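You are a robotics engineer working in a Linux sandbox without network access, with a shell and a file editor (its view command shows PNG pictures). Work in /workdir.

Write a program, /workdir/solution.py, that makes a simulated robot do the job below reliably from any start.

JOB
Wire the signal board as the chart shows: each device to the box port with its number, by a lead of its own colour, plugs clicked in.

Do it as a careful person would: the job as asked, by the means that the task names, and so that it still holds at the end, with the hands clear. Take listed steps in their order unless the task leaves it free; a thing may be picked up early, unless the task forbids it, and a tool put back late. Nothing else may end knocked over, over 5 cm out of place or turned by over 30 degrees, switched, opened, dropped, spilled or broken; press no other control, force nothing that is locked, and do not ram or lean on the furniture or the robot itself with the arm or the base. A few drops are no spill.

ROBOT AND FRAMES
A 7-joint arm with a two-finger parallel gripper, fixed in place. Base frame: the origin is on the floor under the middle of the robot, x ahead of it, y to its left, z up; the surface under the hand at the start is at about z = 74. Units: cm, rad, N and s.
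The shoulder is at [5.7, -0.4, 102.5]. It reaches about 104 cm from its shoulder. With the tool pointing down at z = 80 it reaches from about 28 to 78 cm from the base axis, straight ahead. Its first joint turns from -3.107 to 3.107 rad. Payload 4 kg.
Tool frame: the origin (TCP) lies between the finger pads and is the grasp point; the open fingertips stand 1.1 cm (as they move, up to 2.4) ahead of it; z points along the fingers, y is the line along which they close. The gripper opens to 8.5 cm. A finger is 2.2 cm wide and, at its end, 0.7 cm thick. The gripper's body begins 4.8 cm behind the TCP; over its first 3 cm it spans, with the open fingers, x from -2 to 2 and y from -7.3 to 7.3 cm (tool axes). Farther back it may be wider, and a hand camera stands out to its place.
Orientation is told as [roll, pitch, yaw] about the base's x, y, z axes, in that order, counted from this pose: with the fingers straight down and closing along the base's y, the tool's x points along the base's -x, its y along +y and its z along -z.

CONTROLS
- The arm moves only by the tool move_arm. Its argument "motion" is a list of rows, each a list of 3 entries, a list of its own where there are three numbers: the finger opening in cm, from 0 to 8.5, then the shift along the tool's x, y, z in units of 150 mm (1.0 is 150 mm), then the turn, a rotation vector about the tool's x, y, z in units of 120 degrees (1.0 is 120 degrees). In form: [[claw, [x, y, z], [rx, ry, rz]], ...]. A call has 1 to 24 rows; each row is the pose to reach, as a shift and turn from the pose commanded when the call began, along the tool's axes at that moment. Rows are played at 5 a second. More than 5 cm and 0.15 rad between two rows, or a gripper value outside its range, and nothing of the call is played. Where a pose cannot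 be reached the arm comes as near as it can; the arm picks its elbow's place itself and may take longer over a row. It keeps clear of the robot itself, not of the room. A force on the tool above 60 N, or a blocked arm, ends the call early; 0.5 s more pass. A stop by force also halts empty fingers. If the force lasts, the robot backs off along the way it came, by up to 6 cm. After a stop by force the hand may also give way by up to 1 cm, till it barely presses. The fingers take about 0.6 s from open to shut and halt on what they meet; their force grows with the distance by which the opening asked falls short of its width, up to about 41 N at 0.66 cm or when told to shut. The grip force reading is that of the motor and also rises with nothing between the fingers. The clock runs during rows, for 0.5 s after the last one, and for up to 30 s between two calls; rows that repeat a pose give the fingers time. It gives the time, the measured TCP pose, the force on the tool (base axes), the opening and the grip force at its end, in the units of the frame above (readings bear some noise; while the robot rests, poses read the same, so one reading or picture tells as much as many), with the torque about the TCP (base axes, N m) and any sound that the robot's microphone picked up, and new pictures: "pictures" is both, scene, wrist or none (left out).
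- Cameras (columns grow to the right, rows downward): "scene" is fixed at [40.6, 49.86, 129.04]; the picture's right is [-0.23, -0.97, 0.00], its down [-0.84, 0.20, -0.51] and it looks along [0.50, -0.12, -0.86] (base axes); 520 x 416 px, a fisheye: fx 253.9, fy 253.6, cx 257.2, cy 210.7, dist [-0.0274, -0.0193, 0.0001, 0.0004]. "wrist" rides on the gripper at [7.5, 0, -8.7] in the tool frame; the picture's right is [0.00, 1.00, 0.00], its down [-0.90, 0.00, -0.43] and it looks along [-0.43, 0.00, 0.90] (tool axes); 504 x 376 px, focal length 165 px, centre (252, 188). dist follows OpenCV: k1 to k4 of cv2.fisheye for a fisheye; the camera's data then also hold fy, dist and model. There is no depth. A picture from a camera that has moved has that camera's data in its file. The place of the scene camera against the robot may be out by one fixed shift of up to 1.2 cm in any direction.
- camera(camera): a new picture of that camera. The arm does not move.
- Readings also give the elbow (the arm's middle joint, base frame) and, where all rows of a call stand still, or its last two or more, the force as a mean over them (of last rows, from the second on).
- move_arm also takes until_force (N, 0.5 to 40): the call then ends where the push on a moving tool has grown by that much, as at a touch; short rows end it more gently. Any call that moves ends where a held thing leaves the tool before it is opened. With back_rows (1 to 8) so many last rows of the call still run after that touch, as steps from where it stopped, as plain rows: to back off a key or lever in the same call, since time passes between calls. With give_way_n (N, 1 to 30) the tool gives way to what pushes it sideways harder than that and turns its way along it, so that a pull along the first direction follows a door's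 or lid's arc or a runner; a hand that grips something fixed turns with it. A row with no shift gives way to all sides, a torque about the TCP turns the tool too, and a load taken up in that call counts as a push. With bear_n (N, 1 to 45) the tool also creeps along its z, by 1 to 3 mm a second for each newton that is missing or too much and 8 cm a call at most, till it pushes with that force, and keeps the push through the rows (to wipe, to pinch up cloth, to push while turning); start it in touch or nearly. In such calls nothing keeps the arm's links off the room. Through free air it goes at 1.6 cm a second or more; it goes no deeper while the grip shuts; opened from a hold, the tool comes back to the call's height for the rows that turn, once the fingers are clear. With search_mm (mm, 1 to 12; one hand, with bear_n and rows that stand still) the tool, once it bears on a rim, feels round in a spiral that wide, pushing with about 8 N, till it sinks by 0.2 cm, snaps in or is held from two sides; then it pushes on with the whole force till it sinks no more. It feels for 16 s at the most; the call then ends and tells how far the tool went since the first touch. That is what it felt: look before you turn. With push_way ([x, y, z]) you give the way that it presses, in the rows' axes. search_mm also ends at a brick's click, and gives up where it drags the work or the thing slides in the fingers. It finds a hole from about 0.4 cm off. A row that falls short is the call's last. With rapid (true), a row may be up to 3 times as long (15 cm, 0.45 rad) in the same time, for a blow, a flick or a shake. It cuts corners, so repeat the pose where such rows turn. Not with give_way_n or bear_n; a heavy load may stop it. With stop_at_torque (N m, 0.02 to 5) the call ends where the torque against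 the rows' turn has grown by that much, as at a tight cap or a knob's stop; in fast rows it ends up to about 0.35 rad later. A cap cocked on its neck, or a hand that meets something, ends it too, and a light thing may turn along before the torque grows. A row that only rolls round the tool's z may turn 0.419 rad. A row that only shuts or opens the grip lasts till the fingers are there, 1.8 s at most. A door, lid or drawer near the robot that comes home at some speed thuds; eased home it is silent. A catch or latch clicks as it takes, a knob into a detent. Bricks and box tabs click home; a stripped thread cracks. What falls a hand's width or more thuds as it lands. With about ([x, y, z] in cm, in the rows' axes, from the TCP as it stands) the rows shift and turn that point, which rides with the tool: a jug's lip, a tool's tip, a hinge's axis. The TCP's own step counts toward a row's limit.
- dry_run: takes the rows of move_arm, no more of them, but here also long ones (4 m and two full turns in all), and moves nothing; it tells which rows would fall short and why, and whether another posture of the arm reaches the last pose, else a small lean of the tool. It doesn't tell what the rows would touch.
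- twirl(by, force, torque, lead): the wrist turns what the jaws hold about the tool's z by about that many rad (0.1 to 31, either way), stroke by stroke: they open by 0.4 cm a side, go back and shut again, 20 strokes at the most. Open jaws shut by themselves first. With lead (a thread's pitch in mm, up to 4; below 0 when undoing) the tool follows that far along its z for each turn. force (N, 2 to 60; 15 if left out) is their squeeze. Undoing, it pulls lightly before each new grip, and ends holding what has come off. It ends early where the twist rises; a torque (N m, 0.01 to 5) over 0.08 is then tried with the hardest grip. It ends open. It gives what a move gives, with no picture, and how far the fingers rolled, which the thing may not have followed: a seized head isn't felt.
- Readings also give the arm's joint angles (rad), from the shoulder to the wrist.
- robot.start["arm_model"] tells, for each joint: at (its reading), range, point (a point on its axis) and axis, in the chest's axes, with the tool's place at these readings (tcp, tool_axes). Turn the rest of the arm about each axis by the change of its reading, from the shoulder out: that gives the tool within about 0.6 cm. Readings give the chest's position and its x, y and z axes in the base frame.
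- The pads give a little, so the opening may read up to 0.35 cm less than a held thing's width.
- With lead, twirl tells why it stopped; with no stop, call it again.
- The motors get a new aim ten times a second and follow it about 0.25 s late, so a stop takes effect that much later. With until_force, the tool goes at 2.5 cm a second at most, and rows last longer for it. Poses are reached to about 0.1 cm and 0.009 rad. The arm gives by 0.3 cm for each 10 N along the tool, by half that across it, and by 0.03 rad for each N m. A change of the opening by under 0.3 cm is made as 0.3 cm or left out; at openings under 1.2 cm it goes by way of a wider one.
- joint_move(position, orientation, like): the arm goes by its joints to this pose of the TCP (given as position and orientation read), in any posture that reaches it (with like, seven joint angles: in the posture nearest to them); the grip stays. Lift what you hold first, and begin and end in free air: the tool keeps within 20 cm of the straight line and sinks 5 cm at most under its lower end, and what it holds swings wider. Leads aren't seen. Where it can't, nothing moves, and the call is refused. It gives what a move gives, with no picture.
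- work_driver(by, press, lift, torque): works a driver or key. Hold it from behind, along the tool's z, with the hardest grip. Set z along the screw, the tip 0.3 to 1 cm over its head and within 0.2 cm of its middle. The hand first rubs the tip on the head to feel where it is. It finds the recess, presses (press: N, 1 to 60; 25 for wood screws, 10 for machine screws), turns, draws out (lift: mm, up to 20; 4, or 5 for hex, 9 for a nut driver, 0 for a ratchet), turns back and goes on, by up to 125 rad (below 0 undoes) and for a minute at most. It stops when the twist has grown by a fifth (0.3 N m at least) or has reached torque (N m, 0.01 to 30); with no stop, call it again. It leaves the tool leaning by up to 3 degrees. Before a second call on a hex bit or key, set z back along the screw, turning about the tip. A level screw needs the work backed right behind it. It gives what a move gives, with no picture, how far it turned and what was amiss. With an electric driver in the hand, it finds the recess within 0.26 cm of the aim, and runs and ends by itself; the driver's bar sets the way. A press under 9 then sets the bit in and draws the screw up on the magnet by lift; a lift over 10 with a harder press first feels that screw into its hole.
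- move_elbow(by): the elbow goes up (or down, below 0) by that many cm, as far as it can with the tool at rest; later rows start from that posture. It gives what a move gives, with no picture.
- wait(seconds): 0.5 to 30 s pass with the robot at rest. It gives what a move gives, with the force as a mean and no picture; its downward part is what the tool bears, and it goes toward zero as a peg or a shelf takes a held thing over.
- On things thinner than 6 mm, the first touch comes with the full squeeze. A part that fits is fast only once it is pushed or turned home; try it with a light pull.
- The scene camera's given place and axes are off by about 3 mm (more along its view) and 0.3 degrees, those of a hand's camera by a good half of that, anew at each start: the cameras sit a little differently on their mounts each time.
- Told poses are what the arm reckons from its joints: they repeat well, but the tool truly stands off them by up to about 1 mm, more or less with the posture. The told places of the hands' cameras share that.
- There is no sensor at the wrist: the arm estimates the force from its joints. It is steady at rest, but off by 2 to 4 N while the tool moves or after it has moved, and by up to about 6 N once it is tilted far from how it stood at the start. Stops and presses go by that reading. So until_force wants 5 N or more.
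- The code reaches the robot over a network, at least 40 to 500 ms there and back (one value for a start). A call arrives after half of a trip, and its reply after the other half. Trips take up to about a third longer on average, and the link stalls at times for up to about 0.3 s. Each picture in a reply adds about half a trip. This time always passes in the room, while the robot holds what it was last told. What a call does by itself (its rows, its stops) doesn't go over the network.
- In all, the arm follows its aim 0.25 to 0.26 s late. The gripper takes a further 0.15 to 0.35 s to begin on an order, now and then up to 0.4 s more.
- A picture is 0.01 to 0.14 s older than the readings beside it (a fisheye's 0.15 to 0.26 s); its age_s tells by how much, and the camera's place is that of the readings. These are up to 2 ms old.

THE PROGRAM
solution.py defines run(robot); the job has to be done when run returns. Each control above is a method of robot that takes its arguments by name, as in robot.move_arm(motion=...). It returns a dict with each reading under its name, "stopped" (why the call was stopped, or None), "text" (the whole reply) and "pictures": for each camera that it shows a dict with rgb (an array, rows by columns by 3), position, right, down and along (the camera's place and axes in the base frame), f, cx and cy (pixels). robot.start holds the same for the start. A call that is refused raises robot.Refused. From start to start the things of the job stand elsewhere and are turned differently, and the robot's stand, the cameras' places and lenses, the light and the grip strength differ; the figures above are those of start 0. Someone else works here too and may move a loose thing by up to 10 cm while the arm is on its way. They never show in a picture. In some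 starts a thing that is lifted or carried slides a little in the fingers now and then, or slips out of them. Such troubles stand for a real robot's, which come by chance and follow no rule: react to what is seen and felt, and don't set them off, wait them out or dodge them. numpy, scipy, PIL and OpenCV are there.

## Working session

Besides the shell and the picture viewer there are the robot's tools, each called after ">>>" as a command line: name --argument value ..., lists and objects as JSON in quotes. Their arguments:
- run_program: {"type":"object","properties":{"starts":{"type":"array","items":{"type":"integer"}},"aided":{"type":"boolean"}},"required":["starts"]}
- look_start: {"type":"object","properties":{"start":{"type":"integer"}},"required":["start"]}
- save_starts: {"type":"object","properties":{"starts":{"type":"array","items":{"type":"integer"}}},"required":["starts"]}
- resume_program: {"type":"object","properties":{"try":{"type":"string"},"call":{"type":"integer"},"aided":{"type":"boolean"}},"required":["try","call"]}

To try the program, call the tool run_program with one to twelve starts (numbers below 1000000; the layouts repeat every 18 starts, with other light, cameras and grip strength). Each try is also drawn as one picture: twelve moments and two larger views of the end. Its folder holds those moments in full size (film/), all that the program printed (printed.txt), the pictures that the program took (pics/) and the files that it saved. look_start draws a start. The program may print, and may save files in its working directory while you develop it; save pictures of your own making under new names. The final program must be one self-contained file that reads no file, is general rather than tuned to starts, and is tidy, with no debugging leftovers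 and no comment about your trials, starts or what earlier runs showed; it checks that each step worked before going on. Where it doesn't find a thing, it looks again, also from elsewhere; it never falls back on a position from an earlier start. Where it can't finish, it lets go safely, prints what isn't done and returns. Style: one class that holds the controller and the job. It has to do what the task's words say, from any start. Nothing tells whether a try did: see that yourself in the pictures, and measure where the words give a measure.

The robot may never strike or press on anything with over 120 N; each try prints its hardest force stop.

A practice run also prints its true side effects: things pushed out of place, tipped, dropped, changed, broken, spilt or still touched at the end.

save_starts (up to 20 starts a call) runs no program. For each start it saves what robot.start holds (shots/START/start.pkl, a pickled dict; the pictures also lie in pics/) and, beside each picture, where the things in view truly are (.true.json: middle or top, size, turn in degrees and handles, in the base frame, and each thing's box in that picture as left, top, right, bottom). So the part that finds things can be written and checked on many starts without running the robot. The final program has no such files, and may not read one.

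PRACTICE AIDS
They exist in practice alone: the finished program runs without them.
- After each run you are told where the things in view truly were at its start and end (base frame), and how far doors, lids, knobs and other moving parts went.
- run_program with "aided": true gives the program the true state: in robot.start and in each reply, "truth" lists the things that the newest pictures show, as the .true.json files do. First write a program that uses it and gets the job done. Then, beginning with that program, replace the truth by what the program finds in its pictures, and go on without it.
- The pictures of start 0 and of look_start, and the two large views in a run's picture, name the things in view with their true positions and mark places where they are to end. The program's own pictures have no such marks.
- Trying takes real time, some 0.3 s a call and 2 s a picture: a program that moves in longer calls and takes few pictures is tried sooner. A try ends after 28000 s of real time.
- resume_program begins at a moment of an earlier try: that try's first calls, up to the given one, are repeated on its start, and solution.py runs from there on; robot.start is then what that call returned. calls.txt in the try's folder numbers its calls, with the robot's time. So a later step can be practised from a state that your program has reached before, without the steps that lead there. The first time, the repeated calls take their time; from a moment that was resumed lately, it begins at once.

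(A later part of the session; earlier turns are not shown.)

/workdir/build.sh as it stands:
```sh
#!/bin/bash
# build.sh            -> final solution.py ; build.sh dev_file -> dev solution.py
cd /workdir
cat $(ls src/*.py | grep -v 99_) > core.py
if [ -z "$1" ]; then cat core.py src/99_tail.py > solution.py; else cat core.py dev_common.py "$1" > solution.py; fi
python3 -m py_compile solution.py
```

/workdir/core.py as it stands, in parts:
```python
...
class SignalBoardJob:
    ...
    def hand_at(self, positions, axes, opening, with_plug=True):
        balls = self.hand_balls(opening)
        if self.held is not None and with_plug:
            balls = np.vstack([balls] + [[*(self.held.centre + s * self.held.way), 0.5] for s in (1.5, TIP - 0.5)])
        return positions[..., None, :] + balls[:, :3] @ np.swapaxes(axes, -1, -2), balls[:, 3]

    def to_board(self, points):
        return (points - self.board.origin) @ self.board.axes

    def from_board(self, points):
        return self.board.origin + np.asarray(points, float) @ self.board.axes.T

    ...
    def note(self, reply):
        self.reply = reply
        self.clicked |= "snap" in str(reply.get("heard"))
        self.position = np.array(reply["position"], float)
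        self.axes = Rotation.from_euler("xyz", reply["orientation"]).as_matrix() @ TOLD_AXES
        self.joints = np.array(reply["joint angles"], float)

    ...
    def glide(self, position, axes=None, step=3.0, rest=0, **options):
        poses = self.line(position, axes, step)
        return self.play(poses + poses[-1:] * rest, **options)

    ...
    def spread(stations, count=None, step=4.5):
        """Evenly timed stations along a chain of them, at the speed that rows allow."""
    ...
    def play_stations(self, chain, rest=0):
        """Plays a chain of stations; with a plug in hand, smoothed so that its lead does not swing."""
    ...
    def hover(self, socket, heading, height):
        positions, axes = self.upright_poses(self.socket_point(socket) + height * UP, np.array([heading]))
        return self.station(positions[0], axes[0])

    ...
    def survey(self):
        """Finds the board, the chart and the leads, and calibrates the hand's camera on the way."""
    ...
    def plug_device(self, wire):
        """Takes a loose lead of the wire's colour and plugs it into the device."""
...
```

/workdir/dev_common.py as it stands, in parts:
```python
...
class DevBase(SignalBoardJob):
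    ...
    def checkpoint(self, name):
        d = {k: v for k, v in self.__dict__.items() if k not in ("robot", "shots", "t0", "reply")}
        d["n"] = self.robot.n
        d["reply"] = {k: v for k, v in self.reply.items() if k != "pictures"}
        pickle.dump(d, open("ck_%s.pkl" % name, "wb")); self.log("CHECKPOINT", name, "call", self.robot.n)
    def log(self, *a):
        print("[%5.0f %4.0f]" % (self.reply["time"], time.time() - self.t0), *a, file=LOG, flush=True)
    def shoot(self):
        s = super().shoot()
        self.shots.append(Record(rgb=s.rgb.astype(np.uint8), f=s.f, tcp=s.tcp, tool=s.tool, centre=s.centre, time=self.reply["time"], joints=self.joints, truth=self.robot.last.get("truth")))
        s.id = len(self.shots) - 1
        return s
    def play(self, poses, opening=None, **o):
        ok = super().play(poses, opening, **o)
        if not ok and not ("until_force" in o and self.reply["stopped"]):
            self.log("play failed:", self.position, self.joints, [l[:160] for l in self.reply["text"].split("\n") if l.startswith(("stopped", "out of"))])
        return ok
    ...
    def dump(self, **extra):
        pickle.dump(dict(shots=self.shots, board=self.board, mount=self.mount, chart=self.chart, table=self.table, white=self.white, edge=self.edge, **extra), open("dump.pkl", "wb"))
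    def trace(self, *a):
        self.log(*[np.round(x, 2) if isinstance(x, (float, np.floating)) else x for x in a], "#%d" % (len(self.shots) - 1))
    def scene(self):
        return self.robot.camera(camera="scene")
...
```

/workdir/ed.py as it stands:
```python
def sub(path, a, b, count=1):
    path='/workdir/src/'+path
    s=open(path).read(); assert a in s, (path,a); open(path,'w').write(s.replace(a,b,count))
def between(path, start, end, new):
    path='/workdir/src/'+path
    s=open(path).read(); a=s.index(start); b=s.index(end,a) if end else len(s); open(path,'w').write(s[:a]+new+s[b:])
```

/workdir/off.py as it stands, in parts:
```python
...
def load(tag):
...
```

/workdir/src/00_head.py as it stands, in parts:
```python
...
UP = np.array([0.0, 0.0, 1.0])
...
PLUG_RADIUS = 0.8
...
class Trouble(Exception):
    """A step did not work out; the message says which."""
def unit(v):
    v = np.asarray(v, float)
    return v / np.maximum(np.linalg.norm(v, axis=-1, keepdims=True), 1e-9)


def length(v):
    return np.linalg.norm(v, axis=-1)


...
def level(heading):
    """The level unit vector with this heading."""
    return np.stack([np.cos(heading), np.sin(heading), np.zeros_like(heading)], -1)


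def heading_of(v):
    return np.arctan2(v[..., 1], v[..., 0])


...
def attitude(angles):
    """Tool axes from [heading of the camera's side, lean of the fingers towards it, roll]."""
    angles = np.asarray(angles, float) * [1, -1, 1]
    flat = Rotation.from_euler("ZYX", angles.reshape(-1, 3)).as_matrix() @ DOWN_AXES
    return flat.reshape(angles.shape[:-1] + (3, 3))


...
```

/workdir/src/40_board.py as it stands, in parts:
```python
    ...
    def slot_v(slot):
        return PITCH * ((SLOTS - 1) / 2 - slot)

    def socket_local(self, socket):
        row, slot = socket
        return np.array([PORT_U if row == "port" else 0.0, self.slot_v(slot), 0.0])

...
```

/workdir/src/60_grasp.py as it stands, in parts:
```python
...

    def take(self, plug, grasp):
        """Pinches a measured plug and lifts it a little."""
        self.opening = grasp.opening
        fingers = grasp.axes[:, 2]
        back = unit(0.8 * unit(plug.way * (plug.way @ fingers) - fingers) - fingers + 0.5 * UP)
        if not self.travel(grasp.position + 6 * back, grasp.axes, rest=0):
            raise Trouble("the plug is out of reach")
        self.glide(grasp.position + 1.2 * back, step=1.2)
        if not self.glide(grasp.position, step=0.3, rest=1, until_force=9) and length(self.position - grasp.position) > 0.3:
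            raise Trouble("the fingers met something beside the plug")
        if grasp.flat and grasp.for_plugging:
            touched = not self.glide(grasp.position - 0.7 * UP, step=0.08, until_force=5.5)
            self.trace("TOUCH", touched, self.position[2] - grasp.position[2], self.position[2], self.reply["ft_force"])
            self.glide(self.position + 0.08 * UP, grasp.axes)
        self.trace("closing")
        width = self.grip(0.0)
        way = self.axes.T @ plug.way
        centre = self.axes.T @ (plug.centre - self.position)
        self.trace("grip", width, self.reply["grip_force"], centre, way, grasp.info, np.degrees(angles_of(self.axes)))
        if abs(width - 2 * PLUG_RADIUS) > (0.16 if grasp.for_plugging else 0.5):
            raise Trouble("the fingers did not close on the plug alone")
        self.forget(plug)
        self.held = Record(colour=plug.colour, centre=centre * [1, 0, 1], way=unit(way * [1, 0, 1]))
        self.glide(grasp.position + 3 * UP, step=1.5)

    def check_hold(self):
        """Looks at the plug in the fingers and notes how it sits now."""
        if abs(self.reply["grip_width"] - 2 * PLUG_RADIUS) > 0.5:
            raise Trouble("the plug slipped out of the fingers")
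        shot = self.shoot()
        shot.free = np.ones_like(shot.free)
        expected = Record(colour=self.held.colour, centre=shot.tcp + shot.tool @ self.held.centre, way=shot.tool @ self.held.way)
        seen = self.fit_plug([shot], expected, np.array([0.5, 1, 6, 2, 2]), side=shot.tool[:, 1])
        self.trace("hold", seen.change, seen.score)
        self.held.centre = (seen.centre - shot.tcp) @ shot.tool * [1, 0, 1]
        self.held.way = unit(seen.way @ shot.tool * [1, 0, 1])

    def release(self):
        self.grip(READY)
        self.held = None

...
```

View /workdir/v/h.png

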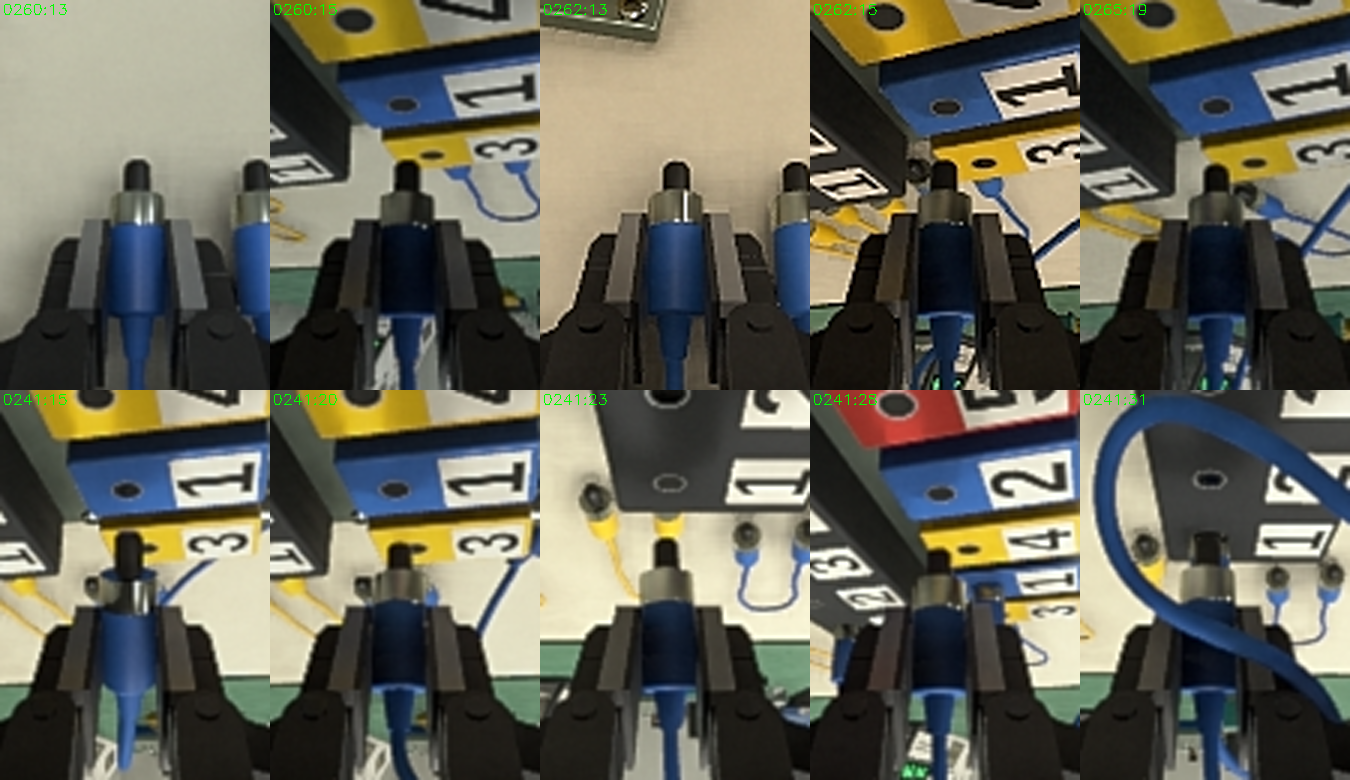

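```bash
cd /workdir; python3 - <<'EOF'
import pickle
d=pickle.load(open('runs/024_start1/dump.pkl','rb'))
for t in d['shots'][30].truth:
    if 'blue' in t['name']: print(t)
EOF
```

```text
{'name': 'blue lead', 'centre': [53.3, 35.7, 85.7], 'corners': [[50.4, 29.3, 83.9], [60.3, 33.8, 82.1], [52.6, 39.7, 88.4], [49.5, 38.1, 85.7]], 'top_z': 88.4}
{'name': 'blue plug', 'centre': [60.3, 33.8, 79.6], 'size': [1.6, 1.6, 5.3], 'yaw': -98.0, 'tilt': 1, 'foot_top_z': [76.9, 82.2]}
{'name': 'blue plug', 'centre': [51.2, 29.5, 79.6], 'size': [1.6, 1.6, 5.3], 'yaw': 148.0, 'tilt': 1, 'foot_top_z': [76.9, 82.2]}
{'name': 'blue lead', 'centre': [53.0, 56.3, 74.3], 'corners': [[52.3, 48.8, 74.7], [55.7, 49.2, 74.7], [53.4, 62.3, 74.2], [50.8, 61.7, 74.2]], 'top_z': 74.7}
{'name': 'blue plug', 'centre': [52.6, 46.2, 74.8], 'size': [1.6, 1.6, 5.3], 'yaw': 54.0, 'tilt': 90, 'foot_top_z': [74.0, 75.6]}
{'name': 'blue plug', 'centre': [56.0, 46.7, 74.8], 'size': [1.6, 1.6, 5.3], 'yaw': 159.0, 'tilt': 90, 'foot_top_z': [74.0, 75.6]}
{'name': 'blue lead', 'centre': [49.9, 29.4, 84.8], 'corners': [[51.2, 21.0, 82.1], [53.7, 30.9, 88.5], [51.0, 34.0, 87.7], [42.6, 31.7, 77.9]], 'top_z': 88.8}
```

```bash
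cd /workdir; cat > e1.py <<'EOF'
from ed import *
between('60_grasp.py','        if grasp.flat and grasp.for_plugging:','        self.trace("closing")','''        if grasp.flat and grasp.for_plugging:
            plug.centre[2] = self.feel_table() + PLUG_RADIUS
''')
sub('60_grasp.py','''    def take(self, plug, grasp):''','''    def feel_table(self):
        """Lowers the fingertips till they are just clear of the table, and gives its height."""
        position, axes = self.aim
        self.glide(position - 0.6 * UP, step=0.08, until_force=5.5)
        points, radii = self.hand_at(self.position, self.axes, self.opening)
        height = (points[:, 2] - radii).min()
        if height > self.table + 0.25:
            raise Trouble("the fingers met something beside the plug")
        self.glide(np.append(position[:2], self.position[2] + 0.08), axes)
        return height

    def take(self, plug, grasp):''')
between('60_grasp.py','    def check_hold(self):','    def release(self):','''    def check_hold(self):
        if abs(self.reply["grip_width"] - 2 * PLUG_RADIUS) > 0.5:
            raise Trouble("the plug slipped out of the fingers")

''')
EOF
python3 e1.py
cat >> dev_common.py <<'EOF'
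    def lead_state(self, A, reply=None):
        r = reply or self.robot.last
        T = r.get("truth") or []
        for t in T:
            if "lead" in t["name"]:
                c = np.array(t["corners"])
                for cc in (c, c[::-1]):
                    if length(cc[0] - A) < 3.6:
                        ps = [p for p in T if "plug" in p["name"] and length(np.array(p["centre"]) - cc[-1]) < 3.2]
                        ps.sort(key=lambda p: abs(length(np.array(p["centre"]) - cc[-1]) - 2.67))
                        B = np.array(ps[0]["centre"]) if ps else None
                        return cc, B
        return None, None
    def lead_text(self, A, sock):
        cc, B = self.lead_state(A)
        if cc is None: return "unseen"
        s = self.socket_local(sock) - [0, 0, 4]
        f = lambda p: "(%.0f %.0f %.0f)" % tuple(self.to_board(p) - s)
        if B is None: return "tail%s" % f(cc[-1]) + " via " + f(cc[1]) + f(cc[2])
        w = unit(B - cc[-1])
        return "B(%5.1f %5.1f %4.1f h%4d p%3d)" % (*(self.to_board(B - 0.425 * w) - s), np.degrees(heading_of(w)), np.degrees(np.arcsin(w[2]))) + " via " + f(cc[1]) + f(cc[2])
EOF
cat > d_l.py <<'EOF'
BEND = 1
TRIALS = [(-11.9, 11, "fast"), (-11.9, 11, "slow"), (-10, 11, "slow"), (-10, 6, "slow"), (-10, 0, "slow"), (-10, -8, "slow"), (-9, 14, "slow"),
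          (-10, 11, "drag"), (-10, 15, "drag"), (-10, -11, "drag"), (-10, 11, "down"), (-10, 4, "down")]
class Dev(DevBase):
    def choose_plug(self, colour, bend):
        return super().choose_plug(colour, 3 * BEND * bend)
    def carry_lead(self, socket, heading, bend):
        self.checkpoint("held")
        goal = self.hover(socket, heading, 1.0)
        side = -np.sign(heading); along = heading_of(-side * self.board.axes[:, 1]); slant = goal[4] + np.radians(42)
        self.log("bend*side", bend * side, "heading", np.degrees(heading))
        def over(u, v, height, heading, lean):
            offset = 7.5 * level(heading) - 1.3 * bend * level(heading - np.pi / 2)
            return np.array([*(self.from_board([u, v, height - 4]) + offset), heading, lean, 0.0])
        def go(chain, step, rest=0):
            st = self.spread(chain, step=step)[0]
            st = np.vstack([st] + [st[-1:]] * rest)
            if not self.play(list(zip(st[:, :3], attitude(st[:, 3:])))): raise Trouble("failed")
        v0 = self.slot_v(socket[1])
        here = self.here()
        self.play_stations([here, np.array([*here[:2], self.table + 20, here[3], 0.3, 0]), over(-10, v0 + side * 11, 31, along, slant)])
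        for u, dv, mode in TRIALS:
            v = v0 + side * dv
            top = over(u, v, 32, along, slant)
            self.play_stations([self.here(), top]); self.note(self.robot.wait(seconds=3))
            end = [goal + [0, 0, 2.5, 0, 0, 0], goal]
            if mode == "fast": self.play_stations([top, over(u, v, 23, along, (slant + goal[4]) / 2)] + end, 4)
            if mode == "slow": go([top, over(u, v, 23, along, (slant + goal[4]) / 2)] + end, 1.2, 4)
            if mode == "drag":
                mid = over(u, v, 27, along, slant); nxt = goal.copy(); nxt[2] = self.table + 21; nxt[4] = goal[4] / 2
                go([top, mid, nxt] + end, 1.2, 4)
            if mode == "down": go([top, over(u, v, 15, along, goal[4])] + end, 1.2, 4)
            self.shoot(); A = self.position + self.axes @ self.held.centre
            txt = self.lead_text(A, socket)
            if txt[0] != "B": self.scene(); txt = self.lead_text(A, socket)
            self.log("T %5.1f %3d %s" % (u, side * dv, mode), txt)
            self.play_stations([goal, goal + [0, 0, 5, 0, 0, 0], over(-8, v0 + side * 6, 32, along, slant)])
        raise SystemExit
def run(robot):
    j = Dev(robot)
    try:
        j.survey(); j.plug_device(j.wires[0])
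    except SystemExit: pass
    except Exception:
        j.log(traceback.format_exc()[-300:])
    j.dump()
EOF
./build.sh d_l.py
```

```text
(no output)
```

>>> run_program --starts '[0,2,4]' --aided true

```text
start 0: the program ran to its end; ended at 268 s after 109 calls; force stops 0; side effects: sb blue1 lead b is still touched; picture: runs/027_start0/film.png
truly, at the start (base frame, cm): yellow lead middle [69.1, 34.3, 74.3]; yellow plug middle [68.3, 24.2, 74.8], turned 111.0 degrees; yellow plug middle [71.7, 24.6, 74.8], turned 153.0 degrees; blue lead middle [43.0, 41.1, 74.3]; blue plug middle [38.2, 32.3, 74.8], turned 28.0 degrees; blue plug middle [41.4, 31.2, 74.8], turned 133.0 degrees; yellow lead middle [71.3, 43.4, 74.5]; yellow plug middle [70.0, 33.3, 74.8], turned -7.0 degrees; yellow plug middle [73.7, 33.5, 74.8], turned 5.0 degrees; blue lead middle [49.6, 42.2, 74.3]; blue plug middle [48.5, 32.2, 74.8], turned 50.0 degrees; blue plug middle [51.8, 32.4, 74.8], turned 155.0 degrees; red lead middle [40.3, 2.4, 74.3]; red plug middle [37.0, 12.0, 74.8], turned -144.0 degrees; red plug middle [40.4, 12.5, 74.8], turned -17.0 degrees; blue lead middle [70.0, -22.1, 74.3]
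truly, at the end (base frame, cm): yellow lead middle [69.1, 34.3, 74.3]; yellow plug middle [68.3, 24.2, 74.8], turned 111.0 degrees; yellow plug middle [71.7, 24.6, 74.8], turned 153.0 degrees; blue lead middle [43.7, 25.2, 94.8]; blue plug middle [40.2, 25.1, 78.6], turned 119.0 degrees; blue plug middle [44.2, 18.4, 103.8], turned -76.0 degrees; yellow lead middle [71.3, 43.4, 74.5]; yellow plug middle [70.0, 33.3, 74.8], turned -7.0 degrees; yellow plug middle [73.7, 33.5, 74.8], turned 5.0 degrees; blue lead middle [49.7, 42.2, 74.3]; blue plug middle [48.4, 32.3, 74.8], turned 150.0 degrees; blue plug middle [51.8, 32.4, 74.8], turned 150.0 degrees; red lead middle [40.3, 2.4, 74.3]; red plug middle [37.0, 12.0, 74.8], turned -104.0 degrees; red plug middle [40.6, 12.5, 74.8], turned -96.0 degrees; blue lead middle [70.0, -22.1, 74.3]

start 2: the program ran to its end; ended at 282 s after 109 calls; force stops 0; side effects: sb blue1 lead b is still touched; picture: runs/027_start2/film.png
truly, at the start (base frame, cm): yellow lead middle [62.5, 38.3, 74.3]; yellow plug middle [60.3, 28.5, 74.8], turned 107.0 degrees; yellow plug middle [63.7, 28.3, 74.8], turned 156.0 degrees; blue lead middle [40.4, 38.8, 74.3]; blue plug middle [40.6, 28.8, 74.8], turned 57.0 degrees; blue plug middle [43.9, 29.4, 74.8], turned 162.0 degrees; yellow lead middle [67.5, 42.0, 74.3]; yellow plug middle [67.8, 31.9, 74.8], turned 121.0 degrees; yellow plug middle [71.1, 32.5, 74.8], turned 170.0 degrees; blue lead middle [55.6, 36.5, 74.3]; blue plug middle [53.3, 26.7, 74.8], turned 43.0 degrees; blue plug middle [56.7, 26.5, 74.8], turned 148.0 degrees; red lead middle [37.2, -5.5, 74.3]; red plug middle [36.9, 4.7, 74.8], turned -161.0 degrees; red plug middle [40.2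, 4.2, 74.8], turned -34.0 degrees; blue lead middle [62.0, -34.6, 74.3]
truly, at the end (base frame, cm): yellow lead middle [62.5, 38.3, 74.3]; yellow plug middle [60.3, 28.5, 74.8], turned 107.0 degrees; yellow plug middle [63.7, 28.3, 74.8], turned 156.0 degrees; blue lead middle [43.9, 19.9, 95.0]; blue plug middle [40.1, 19.2, 79.0], turned 123.0 degrees; blue plug middle [44.4, 13.2, 103.7], turned -79.0 degrees; yellow lead middle [67.5, 42.0, 74.3]; yellow plug middle [67.8, 31.9, 74.8], turned 121.0 degrees; yellow plug middle [71.1, 32.5, 74.8], turned 170.0 degrees; blue lead middle [55.6, 36.5, 74.3]; blue plug middle [53.3, 26.7, 74.8], turned 43.0 degrees; blue plug middle [56.7, 26.5, 74.8], turned 148.0 degrees; red lead middle [37.2, -5.5, 74.3]; red plug middle [36.9, 4.7, 74.8], turned -161.0 degrees; red plug middle [40.2, 4.2, 74.8], turned -47.0 degrees; blue lead middle [62.0, -34.6, 74.3]

start 4: the program ran to its end; ended at 288 s after 110 calls; force stops 0; side effects: sb blue1 lead b is still touched; picture: runs/027_start4/film.png
truly, at the start (base frame, cm): yellow lead middle [57.0, 43.5, 74.3]; yellow plug middle [55.3, 33.5, 74.8], turned 100.0 degrees; yellow plug middle [58.7, 33.5, 74.8], turned 161.0 degrees; blue lead middle [34.0, 33.6, 74.3]; blue plug middle [31.5, 23.8, 74.8], turned 42.0 degrees; blue plug middle [34.9, 23.6, 74.8], turned 147.0 degrees; yellow lead middle [69.9, 31.9, 74.3]; yellow plug middle [65.4, 22.8, 74.8], turned 93.0 degrees; yellow plug middle [68.7, 21.8, 74.8], turned 143.0 degrees; blue lead middle [49.9, 42.5, 74.3]; blue plug middle [48.5, 32.5, 74.8], turned 48.0 degrees; blue plug middle [51.9, 32.6, 74.8], turned 153.0 degrees; red lead middle [35.4, 5.5, 74.3]; red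 plug middle [34.0, 15.6, 74.8], turned -155.0 degrees; red plug middle [37.4, 15.4, 74.8], turned -29.0 degrees; blue lead middle [62.4, -22.6, 74.3]
truly, at the end (base frame, cm): yellow lead middle [57.0, 43.5, 74.3]; yellow plug middle [55.3, 33.5, 74.8], turned 100.0 degrees; yellow plug middle [58.7, 33.5, 74.8], turned 161.0 degrees; blue lead middle [39.3, 24.6, 95.4]; blue plug middle [36.0, 23.4, 79.5], turned 128.0 degrees; blue plug middle [39.5, 18.4, 103.8], turned -94.0 degrees; yellow lead middle [69.9, 31.9, 74.3]; yellow plug middle [65.4, 22.8, 74.8], turned 93.0 degrees; yellow plug middle [68.7, 21.8, 74.8], turned 143.0 degrees; blue lead middle [49.9, 42.5, 74.3]; blue plug middle [48.5, 32.5, 74.8], turned 48.0 degrees; blue plug middle [51.9, 32.6, 74.8], turned 153.0 degrees; red lead middle [35.4, 5.6, 74.3]; red plug middle [34.0, 15.6, 74.8], turned -84.0 degrees; red plug middle [37.5, 15.5, 74.8], turned -66.0 degrees; blue lead middle [62.4, -22.6, 74.3]
```

```bash
cd /workdir; for s in 0 2 4; do grep -E " T |bend|CHECK" runs/027_start$s/log.txt | cut -c14- > /tmp/l$s; done; paste -d'|' /tmp/l0 <(cut -c17- /tmp/l2) <(cut -c17- /tmp/l4)
```

```text
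CHECKPOINT held call 37|call 37|call 37
bend*side 1.0 heading -105.00000000000001|ading -110.0|ading -100.0
T -11.9  11 fast B(-10.9  12.4  1.5 h 172 p-20) via (4 10 10)(3 12 8)| B( -8.9  11.1  1.4 h 175 p-20) via (6 10 10)(5 12 8)| B(-10.1   9.6  1.4 h-172 p-21) via (4 10 11)(3 12 8)
T -11.9  11 slow B( -8.9  11.2  1.5 h 180 p-20) via (6 10 10)(5 12 8)| B( -9.5  10.5  1.4 h 177 p-20) via (5 10 10)(4 12 8)| B( -9.2   3.4  1.4 h-143 p-20) via (3 11 10)(1 12 8)
T -10.0  11 slow B( -9.8   9.9  1.5 h-175 p-20) via (5 11 10)(4 12 8)| B( -8.9  10.8  1.4 h 180 p-21) via (6 10 10)(5 12 8)| B( -7.6   9.9  1.4 h-175 p-21) via (6 10 11)(5 11 9)
T -10.0   6 slow B( -8.3   7.1  1.5 h-155 p-20) via (5 11 11)(4 12 9)| B( -8.6   7.1  1.4 h-163 p-20) via (5 10 10)(4 12 8)| B( -8.3   6.6  1.4 h-154 p-21) via (5 11 11)(4 12 9)
T -10.0   0 slow B( -8.7   2.6  1.5 h-131 p-20) via (3 12 10)(1 12 8)| B( -7.0   3.7  1.4 h-135 p-20) via (5 11 11)(3 12 9)| B( -7.3   3.4  1.4 h-134 p-20) via (4 11 11)(2 12 9)
T -10.0  -8 slow B( -8.5   1.5  1.3 h-124 p-15) via (2 12 9)(0 12 7)| B( -7.2   0.1  1.5 h-117 p-22) via (1 12 10)(-0 12 8)| unseen
T  -9.0  14 slow B( -7.8  13.3  1.5 h 170 p-20) via (7 10 9)(6 12 7)| B( -7.0  12.6  1.4 h 167 p-20) via (7 9 10)(6 11 8)| B( -6.8  12.2  1.4 h 172 p-20) via (7 9 11)(6 11 9)
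T -10.0  11 drag B( -8.5   7.8  1.5 h-155 p-20) via (5 11 10)(4 13 8)| B( -6.0   9.8  1.4 h-175 p-20) via (8 9 11)(7 11 9)| B( -7.3  10.5  1.4 h-177 p-21) via (7 10 11)(6 11 9)
T -10.0  15 drag B( -8.0  11.4  1.5 h 180 p-20) via (7 10 10)(5 12 8)| B( -5.0  11.2  1.4 h 175 p-20) via (8 8 11)(8 10 9)| B( -6.4  12.0  1.4 h 172 p-20) via (7 9 11)(7 11 9)
T -10.0 -11 drag B( -7.3   4.7  1.5 h-133 p-21) via (4 11 11)(3 13 9)| B( -6.6   0.5  1.7 h-113 p-25) via (2 11 11)(-0 12 9)| B( -6.3  -3.9  1.4 h -99 p-21) via (-1 11 8)(-3 10 7)
T -10.0  11 down B( -9.1  10.8  1.3 h-175 p-13) via (6 10 9)(5 12 7)| B( -7.6  11.0  1.4 h 177 p-20) via (7 9 10)(6 11 8)| B( -8.1  10.3  1.4 h 180 p-20) via (6 10 10)(6 11 8)
T -10.0   4 down B( -9.2   6.1  1.5 h-149 p-21) via (4 11 9)(3 13 8)| B( -9.8   4.1  1.4 h-146 p-20) via (3 11 9)(2 12 7)| B( -8.1   3.7  1.4 h-138 p-20) via (4 11 10)(3 12 8)
```

```bash
cd /workdir; python3 - <<'EOF'
s=open('d_l.py').read()
a=s.index('BEND = 1'); b=s.index('class Dev')
s=s[:a]+'''TRIALS = [(3, -11.9, 11, "fast"), (3, -11.9, 11, "slow"), (3, -13, 8, "slow"), (3, -11, 6, "slow"), (3, -11, 15, "slow"), (3, -12, 15, "down"), (3, -12, 8, "down"),
          (0, -11.9, 11, "slow"), (0, -11.9, 4, "slow"), (0, -11.9, -4, "slow"), (0, -11, -8, "down"), (1, -11.9, 0, "slow"), (1, -11.9, 0, "down"), (1, -11.9, 11, "fast")]
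'''+s[b:]
s=s.replace('3 * BEND * bend','3 * (1 if round(self.board.origin[0]) == 51 else -1) * bend')
s=s.replace('''        for u, dv, mode in TRIALS:
''','''        for slot, u, dv, mode in TRIALS:
            socket = ("device", slot); v0 = self.slot_v(slot); goal = self.hover(socket, heading, 1.0)
''').replace('"T %5.1f %3d %s" % (u,','"T%d %5.1f %3d %s" % (slot, u,')
open('d_l.py','w').write(s)
EOF
./build.sh d_l.py
```

```text
(no output)
```

>>> run_program --starts '[0,2,4,7]' --aided true

```text
start 0: the program ran to its end; ended at 299 s after 120 calls; force stops 0; side effects: sb blue1 lead b is still touched; picture: runs/028_start0/film.png
truly, at the start (base frame, cm): yellow lead middle [69.1, 34.3, 74.3]; yellow plug middle [68.3, 24.2, 74.8], turned 111.0 degrees; yellow plug middle [71.7, 24.6, 74.8], turned 153.0 degrees; blue lead middle [43.0, 41.1, 74.3]; blue plug middle [38.2, 32.3, 74.8], turned 28.0 degrees; blue plug middle [41.4, 31.2, 74.8], turned 133.0 degrees; yellow lead middle [71.3, 43.4, 74.5]; yellow plug middle [70.0, 33.3, 74.8], turned -7.0 degrees; yellow plug middle [73.7, 33.5, 74.8], turned 5.0 degrees; blue lead middle [49.6, 42.2, 74.3]; blue plug middle [48.5, 32.2, 74.8], turned 50.0 degrees; blue plug middle [51.8, 32.4, 74.8], turned 155.0 degrees; red lead middle [40.3, 2.4, 74.3]; red plug middle [37.0, 12.0, 74.8], turned -144.0 degrees; red plug middle [40.4, 12.5, 74.8], turned -17.0 degrees; blue lead middle [70.0, -22.1, 74.3]
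truly, at the end (base frame, cm): yellow lead middle [69.1, 34.3, 74.3]; yellow plug middle [68.3, 24.2, 74.8], turned 111.0 degrees; yellow plug middle [71.7, 24.6, 74.8], turned 153.0 degrees; blue lead middle [44.3, 25.6, 94.9]; blue plug middle [41.2, 26.3, 78.7], turned 117.0 degrees; blue plug middle [44.4, 18.3, 103.8], turned -77.0 degrees; yellow lead middle [71.3, 43.4, 74.5]; yellow plug middle [70.0, 33.3, 74.8], turned -7.0 degrees; yellow plug middle [73.7, 33.5, 74.8], turned 5.0 degrees; blue lead middle [49.7, 42.2, 74.3]; blue plug middle [48.4, 32.2, 74.8], turned 132.0 degrees; blue plug middle [51.8, 32.4, 74.8], turned 155.0 degrees; red lead middle [40.3, 2.4, 74.3]; red plug middle [37.0, 12.0, 74.8], turned -144.0 degrees; red plug middle [40.4, 12.5, 74.8], turned -8.0 degrees; blue lead middle [70.0, -22.1, 74.3]

start 2: the program ran to its end; ended at 314 s after 120 calls; force stops 0; side effects: sb blue1 lead b is still touched; picture: runs/028_start2/film.png
truly, at the start (base frame, cm): yellow lead middle [62.5, 38.3, 74.3]; yellow plug middle [60.3, 28.5, 74.8], turned 107.0 degrees; yellow plug middle [63.7, 28.3, 74.8], turned 156.0 degrees; blue lead middle [40.4, 38.8, 74.3]; blue plug middle [40.6, 28.8, 74.8], turned 57.0 degrees; blue plug middle [43.9, 29.4, 74.8], turned 162.0 degrees; yellow lead middle [67.5, 42.0, 74.3]; yellow plug middle [67.8, 31.9, 74.8], turned 121.0 degrees; yellow plug middle [71.1, 32.5, 74.8], turned 170.0 degrees; blue lead middle [55.6, 36.5, 74.3]; blue plug middle [53.3, 26.7, 74.8], turned 43.0 degrees; blue plug middle [56.7, 26.5, 74.8], turned 148.0 degrees; red lead middle [37.2, -5.5, 74.3]; red plug middle [36.9, 4.7, 74.8], turned -161.0 degrees; red plug middle [40.2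, 4.2, 74.8], turned -34.0 degrees; blue lead middle [62.0, -34.6, 74.3]
truly, at the end (base frame, cm): yellow lead middle [62.5, 38.3, 74.3]; yellow plug middle [60.3, 28.5, 74.8], turned 107.0 degrees; yellow plug middle [63.7, 28.3, 74.8], turned 156.0 degrees; blue lead middle [44.4, 20.1, 94.3]; blue plug middle [41.3, 20.8, 78.0], turned 121.0 degrees; blue plug middle [44.6, 13.4, 103.7], turned -103.0 degrees; yellow lead middle [67.5, 42.0, 74.3]; yellow plug middle [67.8, 31.9, 74.8], turned 121.0 degrees; yellow plug middle [71.1, 32.5, 74.8], turned 170.0 degrees; blue lead middle [55.6, 36.5, 74.3]; blue plug middle [53.3, 26.7, 74.8], turned 43.0 degrees; blue plug middle [56.7, 26.5, 74.8], turned 148.0 degrees; red lead middle [37.2, -5.5, 74.3]; red plug middle [36.9, 4.7, 74.8], turned -146.0 degrees; red plug middle [40.3, 4.1, 74.8], turned -36.0 degrees; blue lead middle [62.0, -34.6, 74.3]

start 4: the program ran to its end; ended at 325 s after 120 calls; force stops 0; side effects: sb blue1 lead a is still touched; picture: runs/028_start4/film.png
truly, at the start (base frame, cm): yellow lead middle [57.0, 43.5, 74.3]; yellow plug middle [55.3, 33.5, 74.8], turned 100.0 degrees; yellow plug middle [58.7, 33.5, 74.8], turned 161.0 degrees; blue lead middle [34.0, 33.6, 74.3]; blue plug middle [31.5, 23.8, 74.8], turned 42.0 degrees; blue plug middle [34.9, 23.6, 74.8], turned 147.0 degrees; yellow lead middle [69.9, 31.9, 74.3]; yellow plug middle [65.4, 22.8, 74.8], turned 93.0 degrees; yellow plug middle [68.7, 21.8, 74.8], turned 143.0 degrees; blue lead middle [49.9, 42.5, 74.3]; blue plug middle [48.5, 32.5, 74.8], turned 48.0 degrees; blue plug middle [51.9, 32.6, 74.8], turned 153.0 degrees; red lead middle [35.4, 5.5, 74.3]; red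 plug middle [34.0, 15.6, 74.8], turned -155.0 degrees; red plug middle [37.4, 15.4, 74.8], turned -29.0 degrees; blue lead middle [62.4, -22.6, 74.3]
truly, at the end (base frame, cm): yellow lead middle [57.0, 43.5, 74.3]; yellow plug middle [55.3, 33.5, 74.8], turned 100.0 degrees; yellow plug middle [58.7, 33.5, 74.8], turned 161.0 degrees; blue lead middle [37.1, 25.4, 95.5]; blue plug middle [36.9, 18.3, 103.7], turned -95.0 degrees; blue plug middle [40.7, 25.9, 79.5], turned 59.0 degrees; yellow lead middle [69.9, 31.9, 74.3]; yellow plug middle [65.4, 22.8, 74.8], turned 93.0 degrees; yellow plug middle [68.7, 21.8, 74.8], turned 143.0 degrees; blue lead middle [49.9, 42.5, 74.3]; blue plug middle [48.5, 32.5, 74.8], turned 48.0 degrees; blue plug middle [51.9, 32.6, 74.8], turned 153.0 degrees; red lead middle [35.4, 5.5, 74.3]; red plug middle [34.0, 15.6, 74.8], turned -157.0 degrees; red plug middle [38.0, 15.4, 74.8], turned -27.0 degrees; blue lead middle [62.4, -22.6, 74.3]

start 7: the program ran to its end; ended at 329 s after 133 calls; force stops 0; side effects: sb blue1 lead b is still touched; picture: runs/028_start7/film.png
truly, at the start (base frame, cm): yellow lead middle [72.0, 33.5, 74.3]; yellow plug middle [70.3, 23.5, 74.8], turned 100.0 degrees; yellow plug middle [73.7, 23.5, 74.8], turned 161.0 degrees; blue lead middle [53.8, 34.4, 74.3]; blue plug middle [55.5, 24.5, 74.8], turned 66.0 degrees; blue plug middle [58.7, 25.7, 74.8], turned 171.0 degrees; yellow lead middle [82.5, 28.8, 74.3]; yellow plug middle [79.6, 19.1, 74.8], turned 103.0 degrees; yellow plug middle [83.0, 18.7, 74.8], turned 153.0 degrees; blue lead middle [64.4, 33.8, 74.3]; blue plug middle [63.4, 23.8, 74.8], turned 50.0 degrees; blue plug middle [66.8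, 24.1, 74.8], turned 156.0 degrees; red lead middle [51.1, -3.6, 74.3]; red plug middle [49.1, 6.3, 74.8], turned -151.0 degrees; red plug middle [52.5, 6.4, 74.8], turned -25.0 degrees; blue lead middle [79.5, -30.3, 74.8]
truly, at the end (base frame, cm): yellow lead middle [72.0, 33.5, 74.3]; yellow plug middle [70.3, 23.5, 74.8], turned 100.0 degrees; yellow plug middle [73.7, 23.5, 74.8], turned 161.0 degrees; blue lead middle [50.2, 3.6, 95.7]; blue plug middle [50.8, 2.4, 79.2], turned -62.0 degrees; blue plug middle [52.0, 10.8, 103.8], turned 84.0 degrees; yellow lead middle [82.5, 28.8, 74.3]; yellow plug middle [79.6, 19.1, 74.8], turned 103.0 degrees; yellow plug middle [83.0, 18.7, 74.8], turned 153.0 degrees; blue lead middle [64.4, 33.8, 74.3]; blue plug middle [63.4, 23.8, 74.8], turned 50.0 degrees; blue plug middle [66.8, 24.1, 74.8], turned 156.0 degrees; red lead middle [51.9, -3.6, 74.3]; red plug middle [50.9, 6.3, 74.8], turned -175.0 degrees; red plug middle [52.6, 6.4, 74.8], turned -8.0 degrees; blue lead middle [79.5, -30.3, 74.8]
```

```bash
cd /workdir; for s in 0 2 4 7; do grep -E " T[0-9] |bend" runs/028_start$s/log.txt | cut -c14- > /tmp/l$s; done; paste -d'|' /tmp/l0 <(cut -c18- /tmp/l2); paste -d'|' /tmp/l4 <(cut -c18- /tmp/l7)
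```

```text
bend*side 1.0 heading -105.00000000000001|ding -110.0
T3 -11.9  11 fast B( -7.8   9.8  1.5 h-172 p-22) via (6 10 10)(6 11 9)| B(-18.2   9.2  0.6 h-177 p-30) via (-1 7 11)(-16 9 2)
T3 -11.9  11 slow B(-10.2  11.3  1.5 h 175 p-20) via (5 10 9)(4 12 7)| B(-19.6   3.9 -1.8 h-165 p-49) via (-1 3 12)(-18 4 -0)
T3 -13.0   8 slow B( -9.6   9.0  1.6 h-172 p-26) via (5 10 11)(3 12 9)| B(-15.6   7.1  1.5 h-167 p-25) via (0 11 8)(-3 12 6)
T3 -11.0   6 slow B(-10.7   6.8  1.5 h-160 p-20) via (4 11 10)(2 12 8)| B(-10.7   1.8  1.4 h-138 p-18) via (2 11 8)(-1 11 6)
T3 -11.0  15 slow B( -9.8  13.7  1.6 h 162 p-25) via (5 10 10)(4 12 8)| B(-13.0  10.0  1.2 h-177 p-13) via (3 10 8)(1 12 6)
T3 -12.0  15 down B(-11.6  12.4  1.5 h 175 p-20) via (4 11 9)(2 12 7)| B( -9.9  11.4  1.6 h 180 p-25) via (5 10 10)(3 12 8)
T3 -12.0   8 down B(-11.3   7.2  1.5 h-160 p-21) via (3 11 9)(2 12 7)| B(-12.1   4.3  1.4 h-153 p-20) via (2 11 8)(-0 11 6)
T0 -11.9  11 slow B( -9.8  10.7  1.5 h-177 p-20) via (5 10 9)(4 12 7)| B(-10.5   9.5  0.9 h-177 p -4) via (5 9 6)(4 11 4)
T0 -11.9   4 slow B(-10.8   5.2  1.5 h-152 p-20) via (3 11 9)(1 12 7)| B(-10.8   3.1  0.9 h-144 p -4) via (3 10 6)(1 11 4)
T0 -11.9  -4 slow B( -6.7   4.3  1.5 h-133 p-21) via (5 11 11)(3 13 9)| B( -9.1  -1.2  0.8 h-130 p -2) via (2 10 6)(2 10 4)
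T0 -11.0  -8 down B( -8.6   0.8  1.3 h-121 p-15) via (2 12 9)(-0 12 7)| B( -8.4  -2.9  0.8 h-120 p  0) via (2 10 6)(1 10 4)
T1 -11.9   0 slow B(-10.1   2.5  1.3 h-136 p-13) via (2 12 8)(0 12 7)| B(-10.1   0.7  1.0 h-133 p -6) via (2 11 6)(0 11 4)
T1 -11.9   0 down B(-10.3   2.3  1.3 h-133 p-15) via (2 12 8)(0 12 7)| B(-10.9   0.7  0.8 h-136 p  0) via (2 10 5)(0 10 3)
T1 -11.9  11 fast B(-13.8   8.0  1.2 h-165 p-11) via (2 11 8)(-0 12 5)| B(-10.3   9.6  0.9 h-175 p -2) via (6 10 6)(4 11 4)
bend*side -1.0 heading -100.0|ading 110.0
T3 -11.9  11 fast B( -6.8   8.6  2.2 h-173 p-41) via (-0 -0 10)(3 12 14)| unseen
T3 -11.9  11 slow B( -7.1  10.5  1.4 h 175 p-22) via (-0 -0 10)(4 12 11)| B( -7.1 -11.7  1.3 h-158 p-17) via (-0 -0 10)(5 -11 10)
T3 -13.0   8 slow B( -6.3   6.6  2.4 h-163 p-45) via (3 11 13)(3 12 14)| unseen
T3 -11.0   6 slow B( -5.8   6.1  1.8 h-177 p-28) via (6 10 11)(6 11 11)| unseen
T3 -11.0  15 slow B( -6.5  11.1  1.3 h 165 p-15) via (5 11 10)(-5 11 2)| B( -7.3 -12.9  2.0 h-163 p-35) via (-0 -0 10)(3 -12 12)
T3 -12.0  15 down B( -8.8  13.2  1.5 h 160 p-25) via (-0 0 10)(2 13 12)| unseen
T3 -12.0   8 down B( -8.5   7.6  1.8 h-174 p-28) via (-0 0 10)(3 12 11)| unseen
T0 -11.9  11 slow B( -0.0   0.0  8.1 h -90 p-87) via (8 8 12)(7 9 15)| unseen
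T0 -11.9   4 slow B( -0.0   0.0  8.1 h -90 p-87) via (7 10 12)(4 11 16)| unseen
T0 -11.9  -4 slow B( -7.6  -3.3  1.8 h-131 p-27) via (0 10 6)(-0 10 8)| unseen
T0 -11.0  -8 down B( -7.1  -2.6  1.8 h-127 p-31) via (1 10 7)(0 11 9)| tail(6 -9 9) via (1 3 2)(7 -8 7)
T1 -11.9   0 slow B( -6.7   0.6  1.9 h-148 p-33) via (4 10 8)(3 11 10)| unseen
T1 -11.9   0 down B( -8.0   0.1  1.8 h-144 p-30) via (2 11 8)(1 11 10)| unseen
T1 -11.9  11 fast B( -6.5   8.9  1.4 h 170 p-21) via (6 11 10)(5 11 11)| unseen
```

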